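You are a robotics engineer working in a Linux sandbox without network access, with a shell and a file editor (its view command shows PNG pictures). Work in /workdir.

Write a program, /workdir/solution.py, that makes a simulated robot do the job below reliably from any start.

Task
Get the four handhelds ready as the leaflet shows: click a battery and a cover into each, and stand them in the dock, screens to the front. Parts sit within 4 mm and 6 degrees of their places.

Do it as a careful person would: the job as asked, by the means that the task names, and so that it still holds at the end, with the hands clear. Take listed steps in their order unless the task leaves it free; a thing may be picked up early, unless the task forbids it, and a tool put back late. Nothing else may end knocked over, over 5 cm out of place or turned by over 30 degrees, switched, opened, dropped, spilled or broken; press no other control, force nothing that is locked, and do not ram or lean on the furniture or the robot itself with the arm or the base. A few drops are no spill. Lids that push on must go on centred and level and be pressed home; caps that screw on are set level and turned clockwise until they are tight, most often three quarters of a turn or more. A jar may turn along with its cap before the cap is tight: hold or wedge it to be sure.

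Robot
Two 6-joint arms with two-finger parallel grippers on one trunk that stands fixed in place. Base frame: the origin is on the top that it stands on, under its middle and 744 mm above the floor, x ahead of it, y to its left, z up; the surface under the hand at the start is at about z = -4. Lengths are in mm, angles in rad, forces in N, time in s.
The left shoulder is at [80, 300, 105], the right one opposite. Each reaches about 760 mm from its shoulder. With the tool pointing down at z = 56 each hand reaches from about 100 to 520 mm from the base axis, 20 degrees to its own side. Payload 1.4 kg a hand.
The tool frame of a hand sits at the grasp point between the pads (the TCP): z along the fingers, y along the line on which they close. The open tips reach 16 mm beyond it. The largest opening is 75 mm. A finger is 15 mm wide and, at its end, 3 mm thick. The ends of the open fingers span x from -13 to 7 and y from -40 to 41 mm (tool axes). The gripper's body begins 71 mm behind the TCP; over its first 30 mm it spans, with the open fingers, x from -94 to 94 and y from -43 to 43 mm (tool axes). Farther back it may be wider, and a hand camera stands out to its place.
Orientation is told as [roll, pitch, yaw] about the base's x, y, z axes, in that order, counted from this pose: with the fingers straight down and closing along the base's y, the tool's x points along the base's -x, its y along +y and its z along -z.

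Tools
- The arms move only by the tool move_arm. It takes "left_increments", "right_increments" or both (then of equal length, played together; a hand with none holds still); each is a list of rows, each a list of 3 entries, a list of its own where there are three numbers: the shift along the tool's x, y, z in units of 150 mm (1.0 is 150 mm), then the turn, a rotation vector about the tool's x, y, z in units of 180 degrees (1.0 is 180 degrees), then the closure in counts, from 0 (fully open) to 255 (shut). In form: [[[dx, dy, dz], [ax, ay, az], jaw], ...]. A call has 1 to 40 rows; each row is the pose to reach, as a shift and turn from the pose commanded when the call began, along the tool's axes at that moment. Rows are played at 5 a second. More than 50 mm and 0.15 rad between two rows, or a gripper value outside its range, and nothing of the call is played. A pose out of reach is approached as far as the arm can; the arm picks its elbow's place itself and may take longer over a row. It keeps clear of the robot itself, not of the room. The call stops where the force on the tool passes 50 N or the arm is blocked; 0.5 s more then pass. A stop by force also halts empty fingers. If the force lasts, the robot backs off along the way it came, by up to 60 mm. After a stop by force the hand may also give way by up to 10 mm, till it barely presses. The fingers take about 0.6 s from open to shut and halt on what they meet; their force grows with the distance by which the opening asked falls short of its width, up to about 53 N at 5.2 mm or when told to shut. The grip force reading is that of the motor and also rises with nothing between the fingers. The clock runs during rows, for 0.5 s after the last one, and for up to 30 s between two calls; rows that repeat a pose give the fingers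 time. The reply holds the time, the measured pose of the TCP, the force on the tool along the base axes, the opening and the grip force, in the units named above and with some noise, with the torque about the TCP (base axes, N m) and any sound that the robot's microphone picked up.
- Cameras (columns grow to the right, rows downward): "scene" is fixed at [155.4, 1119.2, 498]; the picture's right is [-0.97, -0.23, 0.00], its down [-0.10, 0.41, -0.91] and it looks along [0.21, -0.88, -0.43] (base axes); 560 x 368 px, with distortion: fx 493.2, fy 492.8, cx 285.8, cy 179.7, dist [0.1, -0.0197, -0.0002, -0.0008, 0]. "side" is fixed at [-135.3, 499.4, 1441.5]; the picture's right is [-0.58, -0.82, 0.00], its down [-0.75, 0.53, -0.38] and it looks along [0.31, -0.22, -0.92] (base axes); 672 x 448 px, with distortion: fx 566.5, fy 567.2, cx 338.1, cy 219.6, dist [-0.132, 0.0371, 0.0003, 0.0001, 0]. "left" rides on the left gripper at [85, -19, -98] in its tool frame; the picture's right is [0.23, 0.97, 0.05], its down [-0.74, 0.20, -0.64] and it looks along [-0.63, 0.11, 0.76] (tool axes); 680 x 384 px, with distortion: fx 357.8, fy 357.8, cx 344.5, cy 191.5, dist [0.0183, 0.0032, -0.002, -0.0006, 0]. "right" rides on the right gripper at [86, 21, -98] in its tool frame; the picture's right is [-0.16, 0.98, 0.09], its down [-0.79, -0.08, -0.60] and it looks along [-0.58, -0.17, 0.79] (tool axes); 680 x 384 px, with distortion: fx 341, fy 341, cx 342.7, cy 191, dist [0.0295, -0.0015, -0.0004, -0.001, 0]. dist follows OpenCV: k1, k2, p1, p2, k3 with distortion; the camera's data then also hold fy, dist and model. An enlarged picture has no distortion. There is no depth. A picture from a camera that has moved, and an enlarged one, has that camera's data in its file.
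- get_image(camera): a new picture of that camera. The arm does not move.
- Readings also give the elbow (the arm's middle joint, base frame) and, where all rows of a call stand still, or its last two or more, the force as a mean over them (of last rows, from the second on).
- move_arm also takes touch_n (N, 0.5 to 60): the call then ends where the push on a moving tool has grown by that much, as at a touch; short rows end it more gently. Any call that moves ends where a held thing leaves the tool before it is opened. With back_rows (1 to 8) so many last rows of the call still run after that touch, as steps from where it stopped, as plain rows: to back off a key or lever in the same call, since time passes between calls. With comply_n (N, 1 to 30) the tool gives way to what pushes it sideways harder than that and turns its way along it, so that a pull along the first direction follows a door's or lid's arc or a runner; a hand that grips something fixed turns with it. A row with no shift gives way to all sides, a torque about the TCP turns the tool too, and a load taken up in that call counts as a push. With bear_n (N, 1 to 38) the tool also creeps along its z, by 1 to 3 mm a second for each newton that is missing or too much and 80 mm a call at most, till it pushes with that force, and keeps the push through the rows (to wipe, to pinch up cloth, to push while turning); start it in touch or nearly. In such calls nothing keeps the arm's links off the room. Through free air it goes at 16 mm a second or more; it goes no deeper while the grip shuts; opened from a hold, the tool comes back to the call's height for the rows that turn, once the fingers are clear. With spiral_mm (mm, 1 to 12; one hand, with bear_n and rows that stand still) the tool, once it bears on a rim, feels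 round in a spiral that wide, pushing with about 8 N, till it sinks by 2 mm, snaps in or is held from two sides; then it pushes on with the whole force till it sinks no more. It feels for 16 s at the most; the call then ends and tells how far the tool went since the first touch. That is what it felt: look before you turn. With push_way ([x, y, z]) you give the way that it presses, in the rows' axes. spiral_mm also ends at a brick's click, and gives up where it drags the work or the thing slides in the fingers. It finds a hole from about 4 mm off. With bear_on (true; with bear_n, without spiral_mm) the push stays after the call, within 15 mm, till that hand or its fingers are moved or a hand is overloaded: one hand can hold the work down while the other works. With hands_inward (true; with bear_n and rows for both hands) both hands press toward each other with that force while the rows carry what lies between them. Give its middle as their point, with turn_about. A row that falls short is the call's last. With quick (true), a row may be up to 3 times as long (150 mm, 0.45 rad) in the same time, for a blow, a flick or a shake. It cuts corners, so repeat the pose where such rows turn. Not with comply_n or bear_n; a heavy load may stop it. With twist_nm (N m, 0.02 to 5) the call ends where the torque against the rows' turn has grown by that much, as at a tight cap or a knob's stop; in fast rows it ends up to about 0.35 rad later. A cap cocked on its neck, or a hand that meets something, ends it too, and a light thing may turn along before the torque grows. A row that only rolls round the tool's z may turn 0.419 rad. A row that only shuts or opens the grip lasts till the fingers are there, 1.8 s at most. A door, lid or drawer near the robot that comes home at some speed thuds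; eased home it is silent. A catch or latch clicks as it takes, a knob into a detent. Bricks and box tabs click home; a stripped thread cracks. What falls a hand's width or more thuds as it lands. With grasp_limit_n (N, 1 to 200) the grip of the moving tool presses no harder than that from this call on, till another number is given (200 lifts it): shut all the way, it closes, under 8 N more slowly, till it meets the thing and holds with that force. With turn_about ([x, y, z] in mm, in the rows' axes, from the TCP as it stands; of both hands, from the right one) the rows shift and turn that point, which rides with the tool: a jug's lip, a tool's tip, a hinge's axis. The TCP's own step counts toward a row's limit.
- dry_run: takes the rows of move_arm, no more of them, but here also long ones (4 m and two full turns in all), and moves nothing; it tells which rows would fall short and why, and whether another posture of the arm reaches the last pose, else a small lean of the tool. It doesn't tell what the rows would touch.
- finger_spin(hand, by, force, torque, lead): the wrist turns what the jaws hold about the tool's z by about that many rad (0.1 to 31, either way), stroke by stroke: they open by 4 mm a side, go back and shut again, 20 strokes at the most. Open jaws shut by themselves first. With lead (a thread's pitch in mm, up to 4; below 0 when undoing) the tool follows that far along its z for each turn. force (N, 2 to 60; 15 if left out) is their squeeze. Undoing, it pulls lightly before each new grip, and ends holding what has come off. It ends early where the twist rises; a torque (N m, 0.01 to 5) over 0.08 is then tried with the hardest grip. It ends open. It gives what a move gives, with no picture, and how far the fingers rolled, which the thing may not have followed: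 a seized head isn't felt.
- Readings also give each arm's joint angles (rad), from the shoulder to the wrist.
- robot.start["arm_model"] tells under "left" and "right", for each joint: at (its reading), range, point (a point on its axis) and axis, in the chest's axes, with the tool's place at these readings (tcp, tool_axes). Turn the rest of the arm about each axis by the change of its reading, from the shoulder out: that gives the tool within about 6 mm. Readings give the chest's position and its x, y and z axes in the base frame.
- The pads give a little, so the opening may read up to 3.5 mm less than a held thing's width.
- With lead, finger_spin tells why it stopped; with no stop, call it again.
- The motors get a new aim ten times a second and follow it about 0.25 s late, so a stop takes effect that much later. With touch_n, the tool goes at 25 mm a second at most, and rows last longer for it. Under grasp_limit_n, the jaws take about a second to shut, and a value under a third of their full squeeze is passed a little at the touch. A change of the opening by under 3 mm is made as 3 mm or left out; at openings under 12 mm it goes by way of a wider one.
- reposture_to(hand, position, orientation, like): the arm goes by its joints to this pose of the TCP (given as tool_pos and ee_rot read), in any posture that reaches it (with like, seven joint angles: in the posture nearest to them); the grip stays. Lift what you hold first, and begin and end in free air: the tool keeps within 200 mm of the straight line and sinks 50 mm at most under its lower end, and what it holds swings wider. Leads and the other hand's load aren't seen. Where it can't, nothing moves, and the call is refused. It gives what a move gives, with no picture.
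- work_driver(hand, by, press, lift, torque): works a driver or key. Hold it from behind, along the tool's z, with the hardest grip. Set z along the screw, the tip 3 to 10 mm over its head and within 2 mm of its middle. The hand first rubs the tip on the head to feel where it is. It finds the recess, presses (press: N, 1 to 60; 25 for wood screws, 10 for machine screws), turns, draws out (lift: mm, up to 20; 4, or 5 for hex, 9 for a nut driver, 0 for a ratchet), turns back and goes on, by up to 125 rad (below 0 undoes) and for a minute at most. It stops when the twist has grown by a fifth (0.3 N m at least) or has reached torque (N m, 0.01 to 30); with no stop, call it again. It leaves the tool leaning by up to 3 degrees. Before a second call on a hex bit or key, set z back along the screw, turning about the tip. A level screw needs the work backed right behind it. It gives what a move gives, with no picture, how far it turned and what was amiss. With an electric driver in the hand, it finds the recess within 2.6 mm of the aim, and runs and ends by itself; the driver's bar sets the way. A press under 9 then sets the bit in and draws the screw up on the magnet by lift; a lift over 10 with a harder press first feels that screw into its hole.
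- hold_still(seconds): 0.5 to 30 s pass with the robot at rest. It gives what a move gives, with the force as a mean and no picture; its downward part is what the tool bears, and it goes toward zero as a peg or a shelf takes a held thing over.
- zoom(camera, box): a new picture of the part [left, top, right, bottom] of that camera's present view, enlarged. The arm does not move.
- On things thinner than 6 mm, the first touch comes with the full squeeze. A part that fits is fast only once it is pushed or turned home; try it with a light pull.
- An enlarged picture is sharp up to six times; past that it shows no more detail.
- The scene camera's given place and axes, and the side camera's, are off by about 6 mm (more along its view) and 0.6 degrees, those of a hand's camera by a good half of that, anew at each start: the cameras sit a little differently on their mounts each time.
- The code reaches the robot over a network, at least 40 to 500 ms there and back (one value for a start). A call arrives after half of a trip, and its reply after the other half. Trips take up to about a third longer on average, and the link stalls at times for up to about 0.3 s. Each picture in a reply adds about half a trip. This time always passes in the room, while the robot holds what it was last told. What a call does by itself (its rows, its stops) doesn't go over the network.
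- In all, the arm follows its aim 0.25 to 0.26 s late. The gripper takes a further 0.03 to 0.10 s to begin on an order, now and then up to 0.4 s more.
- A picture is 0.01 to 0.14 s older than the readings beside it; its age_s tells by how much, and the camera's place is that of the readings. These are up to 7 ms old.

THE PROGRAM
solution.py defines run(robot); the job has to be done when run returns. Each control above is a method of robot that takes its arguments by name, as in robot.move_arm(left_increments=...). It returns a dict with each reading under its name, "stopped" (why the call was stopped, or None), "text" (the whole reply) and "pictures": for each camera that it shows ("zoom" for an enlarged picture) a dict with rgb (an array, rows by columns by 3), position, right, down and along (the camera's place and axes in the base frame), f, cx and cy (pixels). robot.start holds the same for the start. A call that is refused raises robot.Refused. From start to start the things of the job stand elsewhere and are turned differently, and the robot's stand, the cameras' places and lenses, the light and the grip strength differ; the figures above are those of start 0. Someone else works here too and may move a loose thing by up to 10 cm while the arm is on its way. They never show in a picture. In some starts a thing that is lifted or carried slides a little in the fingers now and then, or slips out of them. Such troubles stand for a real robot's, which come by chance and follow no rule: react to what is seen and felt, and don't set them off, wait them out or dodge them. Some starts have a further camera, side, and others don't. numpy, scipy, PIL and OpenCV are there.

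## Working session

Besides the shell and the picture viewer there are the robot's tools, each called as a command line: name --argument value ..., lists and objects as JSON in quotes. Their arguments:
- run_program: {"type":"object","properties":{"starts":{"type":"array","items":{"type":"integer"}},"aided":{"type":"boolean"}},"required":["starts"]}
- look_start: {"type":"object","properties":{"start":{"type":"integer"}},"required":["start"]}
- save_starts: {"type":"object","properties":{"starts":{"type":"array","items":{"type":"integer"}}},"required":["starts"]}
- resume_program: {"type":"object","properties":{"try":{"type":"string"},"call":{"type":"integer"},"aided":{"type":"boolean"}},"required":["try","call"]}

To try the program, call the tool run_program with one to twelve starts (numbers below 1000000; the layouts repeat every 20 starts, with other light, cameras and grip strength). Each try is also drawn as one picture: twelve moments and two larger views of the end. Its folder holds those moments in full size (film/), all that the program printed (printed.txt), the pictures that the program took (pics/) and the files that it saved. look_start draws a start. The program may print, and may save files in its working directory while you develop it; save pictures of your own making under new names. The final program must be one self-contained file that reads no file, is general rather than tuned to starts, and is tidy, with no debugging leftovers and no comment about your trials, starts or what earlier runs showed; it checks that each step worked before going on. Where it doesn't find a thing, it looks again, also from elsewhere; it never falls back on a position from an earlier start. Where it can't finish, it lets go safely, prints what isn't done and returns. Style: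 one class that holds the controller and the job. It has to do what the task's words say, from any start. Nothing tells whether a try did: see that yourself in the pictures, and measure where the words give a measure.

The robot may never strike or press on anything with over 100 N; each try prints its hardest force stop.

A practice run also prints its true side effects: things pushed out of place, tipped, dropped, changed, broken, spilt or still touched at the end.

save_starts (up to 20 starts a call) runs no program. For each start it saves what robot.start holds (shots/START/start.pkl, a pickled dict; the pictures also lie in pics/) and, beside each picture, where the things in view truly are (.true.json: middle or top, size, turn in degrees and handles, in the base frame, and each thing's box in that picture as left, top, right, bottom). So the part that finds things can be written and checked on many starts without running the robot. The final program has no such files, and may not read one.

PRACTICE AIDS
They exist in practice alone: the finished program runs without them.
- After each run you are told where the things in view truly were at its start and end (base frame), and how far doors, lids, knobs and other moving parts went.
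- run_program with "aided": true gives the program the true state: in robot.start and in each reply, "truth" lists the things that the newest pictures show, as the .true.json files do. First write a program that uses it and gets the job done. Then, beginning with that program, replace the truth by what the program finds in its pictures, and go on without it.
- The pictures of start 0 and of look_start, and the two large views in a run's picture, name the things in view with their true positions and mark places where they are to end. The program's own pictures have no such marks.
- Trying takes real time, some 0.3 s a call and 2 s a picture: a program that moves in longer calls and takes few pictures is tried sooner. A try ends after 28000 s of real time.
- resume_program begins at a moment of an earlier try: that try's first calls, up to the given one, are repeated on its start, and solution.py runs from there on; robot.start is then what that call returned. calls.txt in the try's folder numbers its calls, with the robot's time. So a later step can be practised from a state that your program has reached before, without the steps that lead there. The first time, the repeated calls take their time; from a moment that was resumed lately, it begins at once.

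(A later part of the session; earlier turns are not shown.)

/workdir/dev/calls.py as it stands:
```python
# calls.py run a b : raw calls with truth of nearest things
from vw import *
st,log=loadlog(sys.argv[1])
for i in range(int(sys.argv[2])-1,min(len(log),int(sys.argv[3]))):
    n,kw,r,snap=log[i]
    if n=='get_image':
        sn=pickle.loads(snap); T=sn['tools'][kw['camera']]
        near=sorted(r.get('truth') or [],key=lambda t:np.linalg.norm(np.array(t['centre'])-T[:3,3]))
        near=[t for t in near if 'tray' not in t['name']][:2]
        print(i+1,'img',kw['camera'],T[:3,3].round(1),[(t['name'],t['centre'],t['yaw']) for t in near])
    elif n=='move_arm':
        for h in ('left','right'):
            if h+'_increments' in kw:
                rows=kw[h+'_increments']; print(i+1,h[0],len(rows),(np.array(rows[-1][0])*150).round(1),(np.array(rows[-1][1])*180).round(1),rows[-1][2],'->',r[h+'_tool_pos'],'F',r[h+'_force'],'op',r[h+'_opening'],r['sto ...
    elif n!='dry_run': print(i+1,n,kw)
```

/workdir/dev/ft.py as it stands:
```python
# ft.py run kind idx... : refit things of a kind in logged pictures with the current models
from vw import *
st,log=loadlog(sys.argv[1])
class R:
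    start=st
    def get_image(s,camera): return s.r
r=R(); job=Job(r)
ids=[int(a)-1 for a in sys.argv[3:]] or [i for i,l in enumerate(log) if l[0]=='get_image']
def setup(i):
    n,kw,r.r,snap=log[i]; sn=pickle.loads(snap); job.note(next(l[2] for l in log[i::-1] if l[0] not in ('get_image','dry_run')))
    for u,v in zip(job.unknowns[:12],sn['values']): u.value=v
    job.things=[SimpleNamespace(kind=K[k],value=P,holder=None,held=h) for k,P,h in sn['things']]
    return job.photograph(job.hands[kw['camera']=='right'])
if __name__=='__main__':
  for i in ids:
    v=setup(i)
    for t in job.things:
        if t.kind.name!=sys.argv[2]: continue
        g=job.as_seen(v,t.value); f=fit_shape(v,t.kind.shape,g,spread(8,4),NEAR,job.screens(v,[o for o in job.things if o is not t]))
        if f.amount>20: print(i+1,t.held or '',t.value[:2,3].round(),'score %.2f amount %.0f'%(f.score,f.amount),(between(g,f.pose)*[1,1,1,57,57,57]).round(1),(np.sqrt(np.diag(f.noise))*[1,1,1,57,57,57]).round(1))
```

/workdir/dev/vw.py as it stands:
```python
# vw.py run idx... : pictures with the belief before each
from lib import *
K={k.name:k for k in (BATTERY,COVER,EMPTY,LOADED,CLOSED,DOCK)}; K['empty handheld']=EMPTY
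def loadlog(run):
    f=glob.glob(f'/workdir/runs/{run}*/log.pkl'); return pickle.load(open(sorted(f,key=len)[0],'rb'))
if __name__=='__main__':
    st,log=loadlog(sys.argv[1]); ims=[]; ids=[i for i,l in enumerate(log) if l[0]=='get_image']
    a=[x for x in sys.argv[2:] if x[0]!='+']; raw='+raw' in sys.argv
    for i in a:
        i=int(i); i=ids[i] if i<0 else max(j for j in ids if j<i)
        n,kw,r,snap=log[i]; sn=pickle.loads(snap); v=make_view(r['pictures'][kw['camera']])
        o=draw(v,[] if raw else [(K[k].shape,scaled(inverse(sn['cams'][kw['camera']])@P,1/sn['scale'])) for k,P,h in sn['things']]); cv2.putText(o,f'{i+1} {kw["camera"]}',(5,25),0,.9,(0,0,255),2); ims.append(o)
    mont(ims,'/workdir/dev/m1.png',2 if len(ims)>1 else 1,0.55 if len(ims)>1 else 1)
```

run_program --starts '[15,6,3,2,7,8]' --aided true

```text
start 15: the program ran to its end; ended at 667 s after 561 calls; force stops 0; side effects: none; picture: runs/020_start15/film.png
truly, at the start (base frame, mm): charging dock middle [452.0, 75.0, 28.0], turned -72.0 degrees; handheld middle [231.0, 179.0, 13.0], turned 99.0 degrees; handheld middle [233.0, 106.0, 13.0], turned 90.0 degrees; handheld middle [242.0, -3.0, 13.0], turned 99.0 degrees; handheld middle [244.0, -82.0, 13.0], turned 93.0 degrees; battery middle [213.0, 417.0, 9.0], turned 2.0 degrees; battery cover middle [264.0, -225.0, 8.0], turned 83.0 degrees; battery middle [188.0, 344.0, 9.0], turned 78.0 degrees; battery cover middle [249.0, -313.0, 8.0], turned 75.0 degrees; battery middle [285.0, 410.0, 9.0], turned -110.0 degrees; battery cover middle [346.0, -215.0, 8.0], turned -37.0 degrees; battery middle [276.0, 350.0, 9.0], turned -94.0 degrees; battery cover middle [355.0, -295.0, 8.0], turned -78.0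 degrees; cover tray middle [298.0, -260.0, 4.0], turned -90.0 degrees; leaflet middle [459.0, 498.0, 126.0], turned -80.0 degrees; battery tray middle [246.0, 379.0, 4.0], turned -93.0 degrees
truly, at the end (base frame, mm): charging dock middle [452.0, 75.0, 28.0], turned -72.0 degrees; handheld middle [476.0, 41.0, 94.0], turned 108.0 degrees; handheld middle [502.0, -36.0, 94.0], turned 108.0 degrees; handheld middle [450.0, 116.0, 94.0], turned 108.0 degrees; handheld middle [424.0, 192.0, 94.0], turned 108.0 degrees; battery middle [459.0, 119.0, 92.0], turned 108.0 degrees; battery cover middle [490.0, 46.0, 91.0], turned -71.0 degrees; battery middle [511.0, -33.0, 92.0], turned 108.0 degrees; battery cover middle [439.0, 197.0, 91.0], turned 108.0 degrees; battery middle [434.0, 195.0, 92.0], turned 108.0 degrees; battery cover middle [464.0, 121.0, 91.0], turned -72.0 degrees; battery middle [485.0, 44.0, 92.0], turned 108.0 degrees; battery cover middle [516.0, -31.0, 91.0], turned 108.0 degrees; battery tray middle [246.0, 379.0, 4.0], turned -93.0 degrees; cover tray middle [297.0, -262.0, 4.0], turned -90.0 degrees; teal t-shirt middle [330.0, -503.0, 39.0], its own corners (two of the hem, then the upper outer ends) [[315.0, -470.0, 5.0], [303.0, -495.0, 5.0], [354.0, -574.0, 4.0], [254.0, -410.0, 4.0]], the middle of its top edge [354.0, -447.0, 6.0], 19% lying open
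Setback: the left arm has no free way.
Setback: the left arm has no free way.
Setback: the left arm has no free way.
Setback: the left arm has no free way.
All four handhelds stand in the dock.

start 6: the program ran to its end; ended at 900 s after 611 calls; force stops 1, the hardest at 65 N; side effects: none; picture: runs/020_start6/film.png
truly, at the start (base frame, mm): charging dock middle [410.0, 54.0, 29.0], turned -77.0 degrees; handheld middle [213.0, 201.0, 13.0], turned 90.0 degrees; handheld middle [213.0, 116.0, 13.0], turned 90.0 degrees; handheld middle [213.0, 31.0, 13.0], turned 90.0 degrees; handheld middle [213.0, -54.0, 13.0], turned -87.0 degrees; battery middle [199.0, 418.0, 9.0], turned 98.0 degrees; battery cover middle [214.0, -184.0, 8.0], turned -75.0 degrees; battery middle [193.0, 351.0, 9.0], turned -169.0 degrees; battery cover middle [218.0, -258.0, 8.0], turned 101.0 degrees; battery middle [285.0, 417.0, 9.0], turned 3.0 degrees; battery cover middle [315.0, -175.0, 8.0], turned 91.0 degrees; battery middle [288.0, 336.0, 9.0], turned 107.0 degrees; battery cover middle [322.0, -248.0, 8.0], turned -93.0 degrees; cover tray middle [267.0, -219.0, 3.0], turned -87.0 degrees; folded orange t-shirt middle [544.0, -464.0, 58.0], turned -90.0 degrees; folded orange t-shirt middle [545.0, -469.0, 37.0], turned -88.0 degrees
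truly, at the end (base frame, mm): charging dock middle [410.0, 54.0, 29.0], turned -77.0 degrees; handheld middle [450.0, -67.0, 98.0], turned 103.0 degrees; handheld middle [431.0, 16.0, 98.0], turned 103.0 degrees; handheld middle [393.0, 180.0, 98.0], turned 103.0 degrees; handheld middle [412.0, 98.0, 98.0], turned 103.0 degrees; battery middle [441.0, 18.0, 96.0], turned 103.0 degrees; battery cover middle [465.0, -63.0, 95.0], turned 103.0 degrees; battery middle [403.0, 182.0, 96.0], turned 103.0 degrees; battery cover middle [428.0, 101.0, 95.0], turned -77.0 degrees; battery middle [423.0, 100.0, 96.0], turned 104.0 degrees; battery cover middle [409.0, 183.0, 95.0], turned 103.0 degrees; battery middle [460.0, -64.0, 96.0], turned 103.0 degrees; battery cover middle [446.0, 19.0, 95.0], turned 103.0 degrees; battery tray middle [245.0, 375.0, 3.0], turned -94.0 degrees; teal t-shirt middle [263.0, -486.0, 38.0], its own corners (two of the hem, then the upper outer ends) [[250.0, -452.0, 4.0], [237.0, -476.0, 4.0], [281.0, -559.0, 3.0], [195.0, -388.0, 3.0]], the middle of its top edge [291.0, -432.0, 5.0], 19% lying open; cover tray middle [279.0, -242.0, 3.0], turned -84.0 degrees
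Setback: a cover has moved.
Setback: a cover has moved.
Setback: the right arm was stopped: stopped in row 4 (right hand): the force on the tool passed its limit at 6
All four handhelds stand in the dock.

start 3: the program ran to its end; ended at 796 s after 566 calls; force stops 0; side effects: none; picture: runs/020_start3/film.png
truly, at the start (base frame, mm): charging dock middle [457.0, 53.0, 22.0], turned -89.0 degrees; handheld middle [273.0, 197.0, 6.0], turned -99.0 degrees; handheld middle [271.0, 121.0, 6.0], turned 80.0 degrees; handheld middle [273.0, 28.0, 6.0], turned 85.0 degrees; handheld middle [266.0, -49.0, 6.0], turned 91.0 degrees; battery middle [233.0, 393.0, 2.0], turned 104.0 degrees; battery cover middle [251.0, -210.0, 1.0], turned 74.0 degrees; battery middle [234.0, 321.0, 2.0], turned 96.0 degrees; battery cover middle [257.0, -299.0, 1.0], turned 53.0 degrees; battery middle [339.0, 380.0, 2.0], turned 61.0 degrees; battery cover middle [340.0, -215.0, 1.0], turned 90.0 degrees; battery middle [321.0, 310.0, 2.0], turned 96.0 degrees; battery cover middle [365.0, -294.0, 1.0], turned -150.0 degrees; cover tray middle [299.0, -254.0, -4.0], turned -85.0 degrees; battery tray middle [282.0, 353.0, -4.0], turned -95.0 degrees; leaflet middle [529.0, 472.0, 127.0], turned -85.0 degrees
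truly, at the end (base frame, mm): charging dock middle [457.0, 53.0, 22.0], turned -89.0 degrees; handheld middle [472.0, -71.0, 90.0], turned 91.0 degrees; handheld middle [470.0, 12.0, 90.0], turned 91.0 degrees; handheld middle [467.0, 94.0, 90.0], turned 91.0 degrees; handheld middle [465.0, 178.0, 90.0], turned 91.0 degrees; battery middle [482.0, -71.0, 87.0], turned 91.0 degrees; battery cover middle [481.0, 178.0, 86.0], turned 92.0 degrees; battery middle [481.0, 12.0, 87.0], turned 90.0 degrees; battery cover middle [488.0, -71.0, 86.0], turned 91.0 degrees; battery middle [476.0, 178.0, 88.0], turned 91.0 degrees; battery cover middle [485.0, 12.0, 86.0], turned -88.0 degrees; battery middle [477.0, 94.0, 88.0], turned 91.0 degrees; battery cover middle [482.0, 95.0, 87.0], turned -89.0 degrees; battery tray middle [283.0, 353.0, -4.0], turned -95.0 degrees; cover tray middle [299.0, -254.0, -4.0], turned -85.0 degrees; teal t-shirt middle [326.0, -515.0, 31.0], its own corners (two of the hem, then the upper outer ends) [[311.0, -482.0, -3.0], [299.0, -506.0, -3.0], [349.0, -586.0, -4.0], [252.0, -421.0, -4.0]], the middle of its top edge [351.0, -459.0, -2.0], 19% lying open
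Setback: a handheld doesn't stand right.
All four handhelds stand in the dock.

start 2: the program ran to its end; ended at 717 s after 534 calls; force stops 0; side effects: none; picture: runs/020_start2/film.png
truly, at the start (base frame, mm): charging dock middle [500.0, 92.0, 24.0], turned -71.0 degrees; handheld middle [280.0, 185.0, 8.0], turned -90.0 degrees; handheld middle [285.0, 86.0, 8.0], turned 98.0 degrees; handheld middle [296.0, 0.0, 8.0], turned 104.0 degrees; handheld middle [302.0, -76.0, 8.0], turned -77.0 degrees; battery middle [234.0, 383.0, 5.0], turned 10.0 degrees; battery cover middle [321.0, -192.0, 3.0], turned -175.0 degrees; battery middle [238.0, 320.0, 5.0], turned 93.0 degrees; battery cover middle [309.0, -273.0, 3.0], turned -97.0 degrees; battery middle [307.0, 418.0, 5.0], turned -22.0 degrees; battery cover middle [405.0, -191.0, 3.0], turned -66.0 degrees; battery middle [332.0, 355.0, 5.0], turned 110.0 degrees; battery cover middle [407.0, -281.0, 3.0], turned 98.0 degrees; cover tray middle [354.0, -234.0, -1.0], turned -88.0 degrees; battery tray middle [267.0, 374.0, -1.0], turned -73.0 degrees; teal t-shirt middle [376.0, -490.0, 34.0], its own corners (two of the hem, then the upper outer ends) [[360.0, -457.0, 0.0], [349.0, -482.0, 0.0], [401.0, -561.0, -1.0], [299.0, -398.0, -1.0]], the middle of its top edge [399.0, -434.0, 1.0], 19% lying open
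truly, at the end (base frame, mm): charging dock middle [500.0, 92.0, 24.0], turned -71.0 degrees; handheld middle [550.0, -19.0, 90.0], turned 109.0 degrees; handheld middle [498.0, 135.0, 90.0], turned 109.0 degrees; handheld middle [524.0, 58.0, 90.0], turned 109.0 degrees; handheld middle [472.0, 211.0, 90.0], turned 109.0 degrees; battery middle [560.0, -16.0, 88.0], turned 109.0 degrees; battery cover middle [486.0, 216.0, 86.0], turned -71.0 degrees; battery middle [534.0, 61.0, 88.0], turned 109.0 degrees; battery cover middle [565.0, -14.0, 86.0], turned 109.0 degrees; battery middle [482.0, 215.0, 88.0], turned 108.0 degrees; battery cover middle [512.0, 140.0, 86.0], turned -71.0 degrees; battery middle [508.0, 138.0, 88.0], turned 109.0 degrees; battery cover middle [539.0, 63.0, 86.0], turned 109.0 degrees; battery tray middle [266.0, 373.0, -1.0], turned -72.0 degrees; cover tray middle [354.0, -234.0, -1.0], turned -88.0 degrees; teal t-shirt middle [376.0, -490.0, 34.0], its own corners (two of the hem, then the upper outer ends) [[360.0, -457.0, 0.0], [349.0, -482.0, 0.0], [401.0, -561.0, -1.0], [299.0, -398.0, -1.0]], the middle of its top edge [399.0, -434.0, 1.0], 19% lying open
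All four handhelds stand in the dock.

start 7: the program ran to its end; ended at 687 s after 576 calls; force stops 0; side effects: none; picture: runs/020_start7/film.png
truly, at the start (base frame, mm): charging dock middle [453.0, -46.0, 19.0], turned -93.0 degrees; handheld middle [259.0, 91.0, 5.0], turned 84.0 degrees; handheld middle [249.0, 4.0, 5.0], turned 85.0 degrees; handheld middle [237.0, -70.0, 5.0], turned 78.0 degrees; handheld middle [236.0, -154.0, 5.0], turned 90.0 degrees; battery middle [241.0, 314.0, 1.0], turned 90.0 degrees; battery cover middle [236.0, -320.0, 0.0], turned 94.0 degrees; battery middle [225.0, 228.0, 1.0], turned 88.0 degrees; battery cover middle [234.0, -396.0, 0.0], turned 35.0 degrees; battery middle [327.0, 303.0, 1.0], turned 31.0 degrees; battery cover middle [323.0, -314.0, 0.0], turned 86.0 degrees; battery middle [304.0, 222.0, 1.0], turned -1.0 degrees; battery cover middle [320.0, -404.0, 0.0], turned -97.0 degrees; battery tray middle [272.0, 266.0, -4.0], turned -91.0 degrees; cover tray middle [278.0, -352.0, -4.0], turned -90.0 degrees; leaflet middle [578.0, 381.0, 127.0], turned -91.0 degrees
truly, at the end (base frame, mm): charging dock middle [453.0, -46.0, 19.0], turned -93.0 degrees; handheld middle [457.0, -164.0, 84.0], turned 87.0 degrees; handheld middle [462.0, -85.0, 84.0], turned 87.0 degrees; handheld middle [471.0, 72.0, 84.0], turned 87.0 degrees; handheld middle [466.0, -8.0, 84.0], turned 87.0 degrees; battery middle [481.0, 71.0, 82.0], turned 87.0 degrees; battery cover middle [477.0, -86.0, 81.0], turned 86.0 degrees; battery middle [467.0, -164.0, 82.0], turned 87.0 degrees; battery cover middle [486.0, 71.0, 81.0], turned 87.0 degrees; battery middle [472.0, -86.0, 82.0], turned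 87.0 degrees; battery cover middle [481.0, -9.0, 81.0], turned 87.0 degrees; battery middle [476.0, -8.0, 82.0], turned 87.0 degrees; battery cover middle [472.0, -164.0, 81.0], turned -93.0 degrees; cover tray middle [278.0, -349.0, -4.0], turned -89.0 degrees; battery tray middle [272.0, 266.0, -4.0], turned -91.0 degrees; green plug middle [148.0, 537.0, -4.0], turned -65.0 degrees
Setback: a battery didn't get onto its seat.
Setback: a cover is no longer at its place.
Setback: a dock is no longer at its place.
All four handhelds stand in the dock.

start 8: the program ran to its end; ended at 847 s after 651 calls; force stops 1, the hardest at 50 N; side effects: none; picture: runs/020_start8/film.png
truly, at the start (base frame, mm): charging dock middle [469.0, 51.0, 22.0], turned -104.0 degrees; handheld middle [341.0, 238.0, 7.0], turned 73.0 degrees; handheld middle [323.0, 145.0, 7.0], turned 77.0 degrees; handheld middle [294.0, 70.0, 7.0], turned -92.0 degrees; handheld middle [275.0, -6.0, 7.0], turned -90.0 degrees; battery middle [335.0, 413.0, 4.0], turned 49.0 degrees; battery cover middle [274.0, -161.0, 3.0], turned -138.0 degrees; battery middle [310.0, 349.0, 4.0], turned 7.0 degrees; battery cover middle [254.0, -259.0, 3.0], turned -80.0 degrees; battery middle [406.0, 398.0, 4.0], turned -172.0 degrees; battery cover middle [350.0, -179.0, 3.0], turned -23.0 degrees; battery middle [384.0, 325.0, 4.0], turned -83.0 degrees; battery cover middle [349.0, -277.0, 3.0], turned 79.0 degrees; battery tray middle [364.0, 375.0, -2.0], turned -110.0 degrees; cover tray middle [308.0, -216.0, -1.0], turned -103.0 degrees; handheld tray middle [304.0, 109.0, -2.0], turned -104.0 degrees
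truly, at the end (base frame, mm): charging dock middle [469.0, 51.0, 22.0], turned -104.0 degrees; handheld middle [489.0, 87.0, 87.0], turned 76.0 degrees; handheld middle [470.0, 10.0, 87.0], turned 76.0 degrees; handheld middle [451.0, -68.0, 87.0], turned 76.0 degrees; handheld middle [508.0, 163.0, 87.0], turned 76.0 degrees; battery middle [480.0, 8.0, 85.0], turned 76.0 degrees; battery cover middle [504.0, 83.0, 84.0], turned 76.0 degrees; battery middle [500.0, 84.0, 85.0], turned 76.0 degrees; battery cover middle [523.0, 160.0, 84.0], turned 76.0 degrees; battery middle [461.0, -70.0, 85.0], turned 76.0 degrees; battery cover middle [466.0, -71.0, 84.0], turned 76.0 degrees; battery middle [519.0, 161.0, 85.0], turned 76.0 degrees; battery cover middle [485.0, 6.0, 84.0], turned -104.0 degrees; teal t-shirt middle [273.0, -484.0, 33.0], its own corners (two of the hem, then the upper outer ends) [[265.0, -448.0, -1.0], [249.0, -470.0, -1.0], [283.0, -558.0, -2.0], [217.0, -378.0, -2.0]], the middle of its top edge [307.0, -433.0, 0.0], 19% lying open; returns basket middle [269.0, -477.0, 15.0], turned -96.0 degrees; battery tray middle [364.0, 375.0, -2.0], turned -110.0 degrees
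Setback: a cover is no longer at its place.
Setback: a handheld didn't go into its pocket.
Setback: a dock is no longer at its place.
Setback: a dock is no longer at its place.
All four handhelds stand in the dock.
```

```bash
cd /workdir/runs; for r in 6 3; do echo == $r; grep -B7 -A5 "Setback" 020_start$r/trace.txt | cut -c1-170; done
```

```text
== 6
#241 t342 PRESS cove[202, 115, 36] battH[203, 115, 18] 
   #249 l F [ 2.6 -1.2 17. ] z 57.8 op 14.0
   #250 l F [ 2.4  0.4 23.1] z 55.7 op 13.5 heard: snap
#253 t362 PICK R cove[207, -260, 14] g(0,0,y0)
#263 t378 INSERT cove[206, -260, 60] battH[202, -54, 19]  1
   #266 slid [-2.4  0.6  2.1  5.5 -1.3  2.2]
   #270 slid [-5.5  6.2 11.3  5.7  1.2  2.9]
Setback: a cover has moved.
#271 t388 INSERT cove[198, -63, 84] battH[202, -54, 19]  1
   #274 held not seen by right [(0.71, 76), (0.72, 77)]
   #275 r F [-1.8  4.1 27.6] z 58.5 op 67.1
   #276 r F [-3.7  2.3 39.5] z 54.2 op 67.1
   #277 r F [-3.6 -0.4 43.4] z 51.1 op 67.1
   #278 slid [ 5.3 -7.4 -9.4 -4.6  2.7 -3.4]
Setback: a cover has moved.
   #279 r F [-0.2  1.2 21.5] z 64.2 op 67.1
#279 t396 LAY_DOWN cove[211, -46, 53] [307, -178, 13, 91]
   #281 r F [-4.1 10.7 15.8] z 53.9 op 67.1
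   #282 missed battH[202, -54, 19]
   #282 held not seen by right [(0.7, 78), (0.69, 79), (0.73, 19), (0.73, 19)]
   #282 discover coveH[236, -22, 19] lean 0 score 0.90
   #282 discover battH[255, -124, 21] lean 7 score 0.94
   #283 r F [-2.1  1.  14.8] z 51.4 op 67.1 stopped in row 4 (right hand): the force on the tool passed its limit at 65 N (the readings are from after the stop); the comm
Setback: the right arm was stopped: stopped in row 4 (right hand): the force on the tool passed its limit at 65 N (the readings are from after the stop); the commanded po
#284 t404 INSERT cove[315, -189, 60] battH[255, -124, 21]  1
   #287 missed coveH[202, 115, 19]
   #287 held not seen by right [(0.75, 80), (0.75, 78), (0.95, 47)]
   #287 discover coveH[226, 62, 21] lean 4 score 0.84
   #287 discover battH[215, 146, 19] lean 0 score 0.94
== 3
#416 t560 HAND_OVER coveH[269, 195, 56] [315, -123, 189, 178] g(90,-35,y48)
#433 t589 STAND coveH[311, -122, 168] 3
#449 t610 PICK L coveH[266, 117, 11] g(-90,0,y5)
#459 t625 HAND_OVER coveH[267, 117, 57] [321, 106, 201, 174] g(90,-35,y36)
   #462 slid [-0.2 -1.  -3.4 -1.7 -0.5 -0. ]
#478 t651 STAND coveH[320, 103, 182] 2
   #496 missed dock[452, 48, -5]
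Setback: a handheld doesn't stand right.
#496 t674 SEARCH
   #511 discover dock[452, 48, -4] lean 0 score 0.74
#511 t716 PICK R coveH[268, 24, 10] g(-90,0,y5)
#524 t738 HAND_OVER coveH[269, 24, 55] [347, -122, 175, 14] g(90,-35,y36)
#543 t763 STAND coveH[345, -124, 158] 1
```

```bash
cd /workdir/runs && for r in 7 8; do echo == $r; grep -B6 -A4 "Setback\|stopped" 020_start$r/trace.txt | cut -c1-170; done
```

```text
== 7
#54 t52 PICK L batt[321, 313, 5] g(-90,0,y5)
#66 t93 INSERT batt[318, 315, 52] emptH[237, -62, 9]  0
   misfit [10.4   6.94  0.93]
Setback: a battery didn't get onto its seat.
#78 t105 INSERT batt[238, -62, 55] emptH[247, 12, 9]  0
#89 t113 PRESS batt[243, 12, 27] emptH[243, 11, 9] 
   #98 r F [ 0.5 -1.3 12.7] z 44.2 op 14.5
   #99 r F [ 4.8 -0.7 20.8] z 43.6 op 14.5
--
#233 t276 PRESS cove[252, 100, 24] battH[252, 100, 8] 
   #242 l F [ 3.5 -0.7 18.3] z 45.7 op 13.6
   #243 l F [ 3.6  1.1 23.9] z 43.3 op 13.6 heard: snap
#246 t292 PICK R cove[237, -389, 3] g(-90,0,y5)
   #253 missed cove[239, -389, 3]
   #253 discover cove[298, -378, 3] lean 0 score 1.00
Setback: a cover is no longer at its place.
#254 t301 PICK R cove[323, -305, 3] g(-90,0,y5)
#264 t311 INSERT cove[326, -302, 49] battH[235, -145, 8]  0
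#276 t320 PRESS cove[235, -146, 25] battH[235, -146, 9] 
   #282 r F [ 1.2 -0.6 13.5] z 46.7 op 13.9
--
#442 t506 PICK L coveH[243, 13, 9] g(-90,0,y5)
#454 t519 HAND_OVER coveH[243, 11, 55] [346, 134, 242, 176] g(90,-35,y36)
#471 t541 STAND coveH[345, 135, 237] 2
#490 t561 PICK R coveH[236, -145, 9] g(-90,0,y5)
#501 t573 HAND_OVER coveH[238, -146, 55] [337, -108, 215, 11] g(90,-35,y36)
#519 t596 STAND coveH[335, -106, 208] 1
Setback: a dock is no longer at its place.
#525 t604 LAY_DOWN coveH[473, 10, 153] [243, 13, 19, -93]
#535 t620 SEARCH
   #545 discover dock[456, -31, -4] lean 0 score 0.71
#545 t641 PICK R coveH[243, 13, 19] g(90,-35,y36)
== 8
#198 t268 INSERT batt[390, 403, 53] emptH[280, 73, 12]  0
#210 t280 PRESS batt[280, 74, 28] emptH[281, 74, 12] 
   #217 l F [-0.5 -0.5  5.2] z 46.3 op 13.8 heard: snap
#220 t288 PICK R cove[337, -177, 8] g(-90,0,y5)
   #225 missed cove[338, -177, 8]
   #225 discover cove[352, -204, 7] lean 0 score 1.00
Setback: a cover is no longer at its place.
#225 t296 PICK R cove[337, -275, 8] g(-90,0,y5)
#233 t306 LAY_DOWN cove[338, -275, 53] [142, 0, 4, 180]
#241 t316 PICK L cove[142, 0, 7] g(90,0,y-5)
   #250 l F [-2.6 -3.1 16.7] z 23.5 op 58.6
   #251 l F [-3.2 -2.  22.3] z 22.4 op 58.6
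   #252 l F [-4.6 -2.9 27.7] z 20.5 op 58.6
   #253 l F [ 1.2 -2.   2. ] z 20.9 op 44.2 stopped in row 1 (left hand): the force on the tool passed its limit at 50 N (the readings are from after the stop); the comma
#254 t333 INSERT cove[146, -3, 50] battH[309, 147, 11]  1
   #257 slid [-0.3 -3.6 -1.  -0.4  0.2 -2.5]
#265 t343 PRESS cove[311, 148, 27] battH[311, 148, 11] 
   #271 l F [-0.6 -2.2 13.3] z 49.5 op 14.4
--
#437 t554 HAND_OVER coveH[321, 246, 59] [299, 150, 187, 179] g(90,-35,y36)
   #440 slid [-0.1 -0.9 -2.2 -0.4  4.2  1.3]
   #453 slid [ 1.4  0.5 -0.8 -0.1  0.  -0.3]
   #454 slid [-1.6 -0.3 -0.6  0.   0.2  0.1]
#456 t578 STAND coveH[296, 148, 172] 3
   #469 r F [ 3.2  3.6 -1.1] z 146.3 op 50.2 right hand out of reach, approached as far as the arm can: row 1 (row 1: the arm would meet the other arm; short by 4.0 mm an
Setback: a handheld didn't go into its pocket.
#471 t597 STAND coveH[442, -61, 157] 2
Setback: a dock is no longer at its place.
#479 t609 LAY_DOWN coveH[459, 17, 154] [178, -30, 21, 60]
   #484 slid [-0.  -1.4  2.7 -3.8  0.1  0. ]
#490 t624 SEARCH
   #495 discover dock[452, 58, 0] lean 0 score 0.83
#495 t633 PICK R coveH[275, 72, 14] g(90,0,y-5)
#505 t651 HAND_OVER coveH[275, 74, 61] [285, -130, 178, -5] g(90,-35,y48)
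#522 t676 STAND coveH[280, -132, 163] 3
#537 t692 PICK R coveH[177, -27, 29] g(90,-35,y36)
#550 t708 STAND coveH[179, -29, 71] 2
Setback: a dock is no longer at its place.
#556 t718 LAY_DOWN coveH[454, 14, 150] [142, 90, 21, 60]
#567 t733 SEARCH
   #572 discover dock[451, 59, 0] lean 0 score 0.78
#572 t744 PICK L coveH[140, 91, 19] g(90,-20,y36)
```

```bash
cd /workdir/dev && export OMP_NUM_THREADS=1 OPENBLAS_NUM_THREADS=1 && python vw.py 020_start6 260 266 270 274
```

```text
(no output)
```

View /workdir/dev/m1.png

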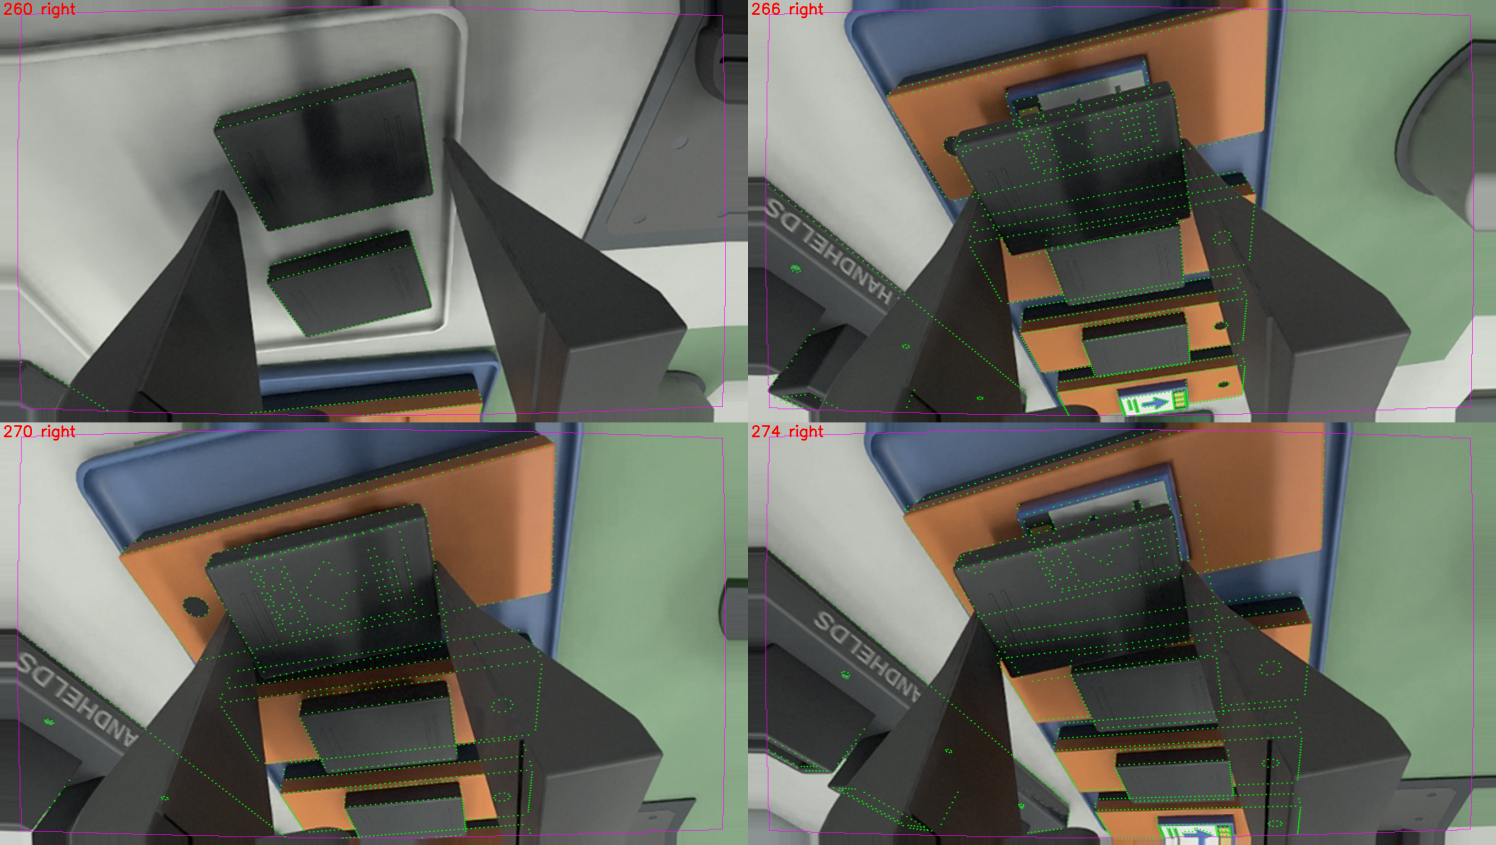

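```bash
cd /workdir/dev && export OMP_NUM_THREADS=1 OPENBLAS_NUM_THREADS=1 && python calls.py 020_start8 234 257 | cut -c1-200; python vw.py 020_start8 240 246 249 257
```

```text
235 r 15 [229.8 247.1 -10.9] [   0.4   -3.  -100.5] 255 -> [162.0, 2.9, 65.8] F [0.2, 3.3, 1.1] op 44.2  
236 img right [142.1   0.   67.4] [('battery cover', [156.0, -1.0, 49.0], 179.0), ('battery', [276.0, -6.0, 19.0], -90.0)]
237 r 4 [ 2.1  2.6 42.3] [-0.5 -0.2 -0.5] 255 -> [161.9, -0.2, 24.0] F [-0.2, 1.6, 0.7] op 44.2  
238 r 3 [-1.1  1.3  9.3] [-0.  -0.2  0.1] 255 -> [161.1, 0.7, 14.8] F [0.3, 0.6, 3.5] op 44.2  
239 r 2 [0. 0. 0.] [0. 0. 0.] 54 -> [159.4, -0.2, 13.9] F [0.2, 2.5, 0.9] op 59.2  
240 r 5 [  0.2  -1.4 -47.8] [-0.  0. -0.] 54 -> [160.0, 1.9, 59.3] F [-0.6, 0.3, -1.3] op 59.2  
241 img right [140.4  -0.9  61.2] [('battery cover', [156.0, -4.0, -2.0], 180.0), ('battery', [278.0, -6.0, 19.0], -89.0)]
243 r 18 [356.2 -40.  -67.5] [  0.1   3.6 109.7] 54 -> [214.1, -353.9, 129.1] F [2.5, -0.7, 1.3] op 59.2  
245 l 17 [ 194.7 -317.2   45.4] [  5.1  -2.9 109.9] 54 -> [149.7, -12.7, 67.8] F [-1.5, 3.8, -0.3] op 58.8  
246 img left [141.    1.3  69.5] [('battery cover', [156.0, -4.0, -2.0], 180.0), ('battery', [278.0, -6.0, 19.0], -89.0)]
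247 l 4 [-1.8 -0.6 36.7] [-0.4  0.1  0.1] 54 -> [148.2, -15.8, 33.6] F [0.1, 1.0, 1.6] op 58.8  
248 l 1 [-0.1  1.5  1.9] [-0.4  0.2 -0.1] 54 -> [149.2, -15.1, 30.6] F [0.3, 2.6, 1.5] op 58.8  
249 img left [140.8  -0.4  32.8] [('battery cover', [156.0, -4.0, -2.0], 180.0), ('battery', [278.0, -6.0, 19.0], -89.0)]
250 l 2 [-0.9 -0.9 15.1] [ 0.1  0.2 -0.1] 54 -> [150.7, -16.5, 20.5] F [-2.6, -3.1, 16.7] op 58.6  
251 l 1 [ 0.1 -2.1  4.6] [ 0.9 -0.4 -0. ] 54 -> [150.3, -15.9, 19.5] F [-3.2, -2.0, 22.3] op 58.6  
252 l 1 [-0.5 -1.7  3.6] [ 0.9 -0.2  0.1] 54 -> [150.1, -14.0, 17.5] F [-4.6, -2.9, 27.7] op 58.6  
253 l 2 [0. 0. 0.] [0. 0. 0.] 255 -> [154.2, -13.0, 18.0] F [1.2, -2.0, 2.0] op 44.2 stopped in row 1 (left hand): the force on the tool passed its limit at 50 N (the readings are from after the stop)
254 l 4 [ -1.    2.9 -47.9] [-0.  0.  0.] 255 -> [155.0, -12.9, 63.9] F [-0.2, -0.6, -1.6] op 44.2  
256 l 13 [151.2 168.   -4.6] [ -0.9   2.5 -77.2] 255 -> [319.3, 141.7, 72.4] F [0.0, -0.6, -1.4] op 44.2  
257 img left [302.5 149.5  77.2] [('battery cover', [318.0, 147.0, 57.0], -105.0), ('battery', [325.0, 146.0, 17.0], 78.0)]
```

View /workdir/dev/m1.png

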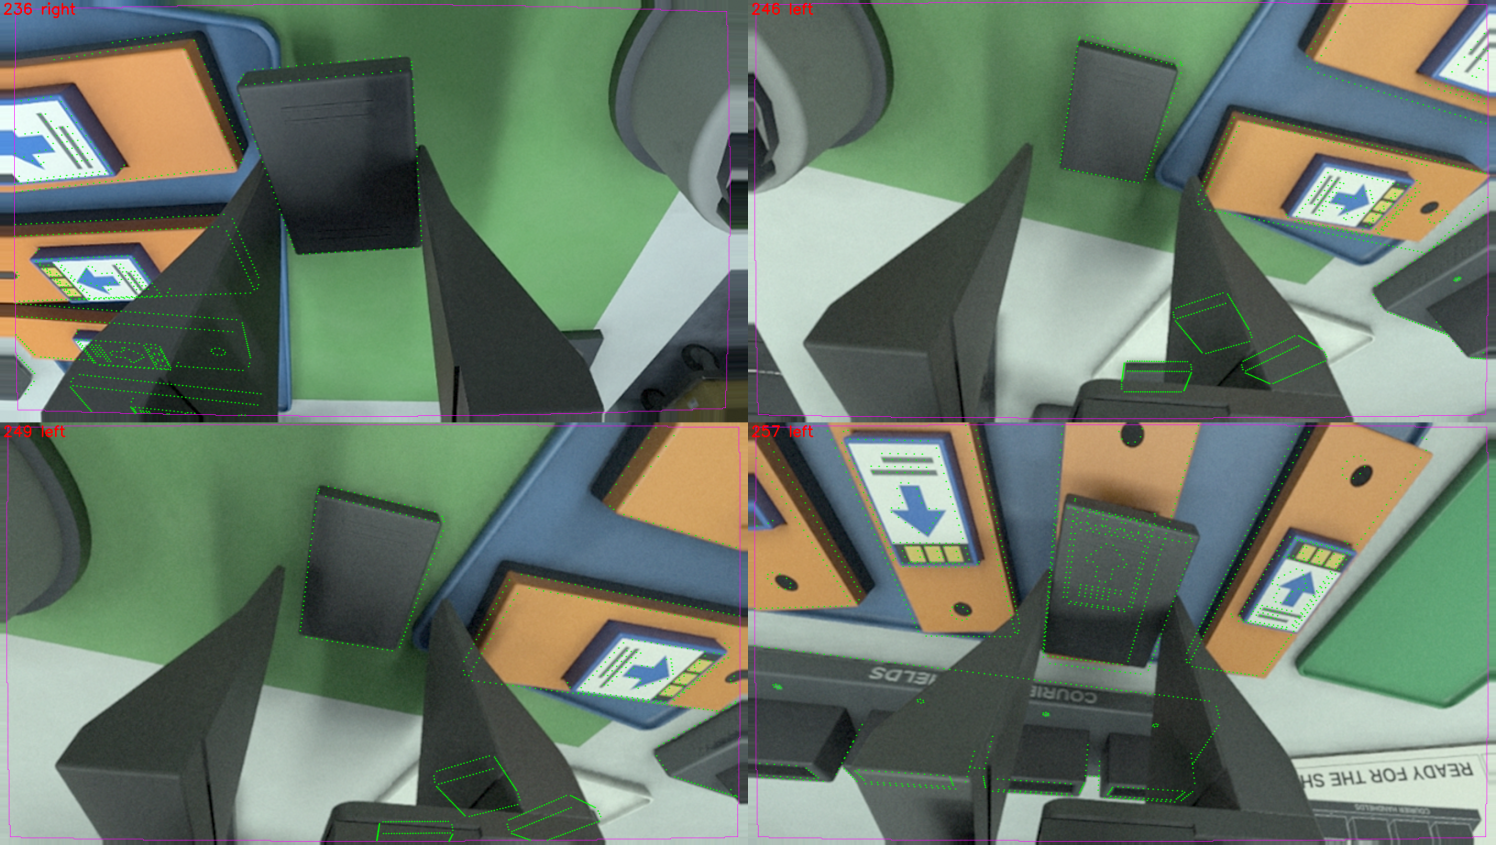

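```bash
cd /workdir/dev && export OMP_NUM_THREADS=1 OPENBLAS_NUM_THREADS=1 && python calls.py 020_start7 67 80 | cut -c1-190; python ft.py 020_start7 dock 521 525; python ft.py 020_start8 dock 475 479 552 556; python ft.py 020_start3 dock 484 488 490 492 496 2>&1 | tail -5; python vw.py 020_start7 77 525; cp m1.png /tmp/a.png; python vw.py 020_start8 479 556;  cp m1.png /tmp/b.png; python vw.py 020_start3 496 511; python -c "
import cv2,numpy as np
cv2.imwrite('m1.png',np.vstack([cv2.imread(f) for f in ('/tmp/a.png','/tmp/b.png','m1.png')]))"
```

```text
68 l 16 [-264.9 -284.7   13.3] [  2.4   3.1 -47.5] 255 -> [236.4, -76.2, 70.1] F [-3.4, 5.1, -1.9] op 33.4  
69 img left [241.8 -62.2  68. ] [('battery', [242.0, -72.0, 52.0], 78.0), ('handheld', [237.0, -70.0, 5.0], 78.0)]
70 l 3 [ 4.8  2.2 24.2] [ 0.1  0.2 -0.6] 255 -> [227.3, -74.4, 44.1] F [3.6, -4.5, 0.1] op 33.4  
71 l 1 [-3.1 -0.3 -1.8] [ 0.3 -0.1  0.1] 255 -> [230.2, -76.5, 47.4] F [-1.4, 1.4, -0.2] op 33.4  
72 l 1 [-0.1  1.5  1.6] [-0.1  0.2  0.3] 255 -> [230.6, -74.6, 44.5] F [0.8, -3.7, -0.1] op 33.4  
73 img left [235.8 -61.1  42. ] [('battery', [236.0, -69.0, 25.0], 78.0), ('handheld', [237.0, -70.0, 5.0], 78.0)]
74 l 1 [-1. -1. -2.] [ 0.2 -0.5  0.3] 255 -> [231.9, -75.6, 46.7] F [0.0, -0.9, 0.0] op 33.4  
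75 img left [235.7 -61.9  43.2] [('battery', [238.0, -70.0, 27.0], 78.0), ('handheld', [237.0, -70.0, 5.0], 78.0)]
76 l 3 [0.3 0.7 7.6] [-0.2 -0.2 -0. ] 255 -> [230.7, -76.1, 41.0] F [2.4, -4.4, 3.9] op 33.4  
77 img left [234.6 -62.7  37.5] [('battery', [238.0, -70.0, 22.0], 78.0), ('handheld', [235.0, -60.0, 5.0], 79.0)]
78 l 4 [  0.1  -1.6 -29.3] [-0.2  0.1 -0. ] 255 -> [232.1, -75.5, 69.4] F [1.9, -4.3, 0.9] op 33.4  
80 l 3 [ 1.2 74.4 -5.4] [ 0.1 -0.4 -6.9] 255 -> [243.0, -2.0, 65.6] F [4.0, -4.6, -0.2] op 33.4  
    v=setup(i)
  File "/workdir/dev/ft.py", line 10, in setup
    n,kw,r.r,snap=log[i]; sn=pickle.loads(snap); job.note(next(l[2] for l in log[i::-1] if l[0] not in ('get_image','dry_run')))
                             ~~~~~~~~~~~~^^^^^^
TypeError: a bytes-like object is required, not 'NoneType'Traceback (most recent call last):
  File "/workdir/dev/ft.py", line 16, in <module>
    v=setup(i)
  File "/workdir/dev/ft.py", line 10, in setup
    n,kw,r.r,snap=log[i]; sn=pickle.loads(snap); job.note(next(l[2] for l in log[i::-1] if l[0] not in ('get_image','dry_run')))
                             ~~~~~~~~~~~~^^^^^^
TypeError: a bytes-like object is required, not 'NoneType'
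Traceback (most recent call last):
  File "/workdir/dev/ft.py", line 16, in <module>
    v=setup(i)
  File "/workdir/dev/ft.py", line 10, in setup
    n,kw,r.r,snap=log[i]; sn=pickle.loads(snap); job.note(next(l[2] for l in log[i::-1] if l[0] not in ('get_image','dry_run')))
                             ~~~~~~~~~~~~^^^^^^
TypeError: a bytes-like object is required, not 'NoneType'
```

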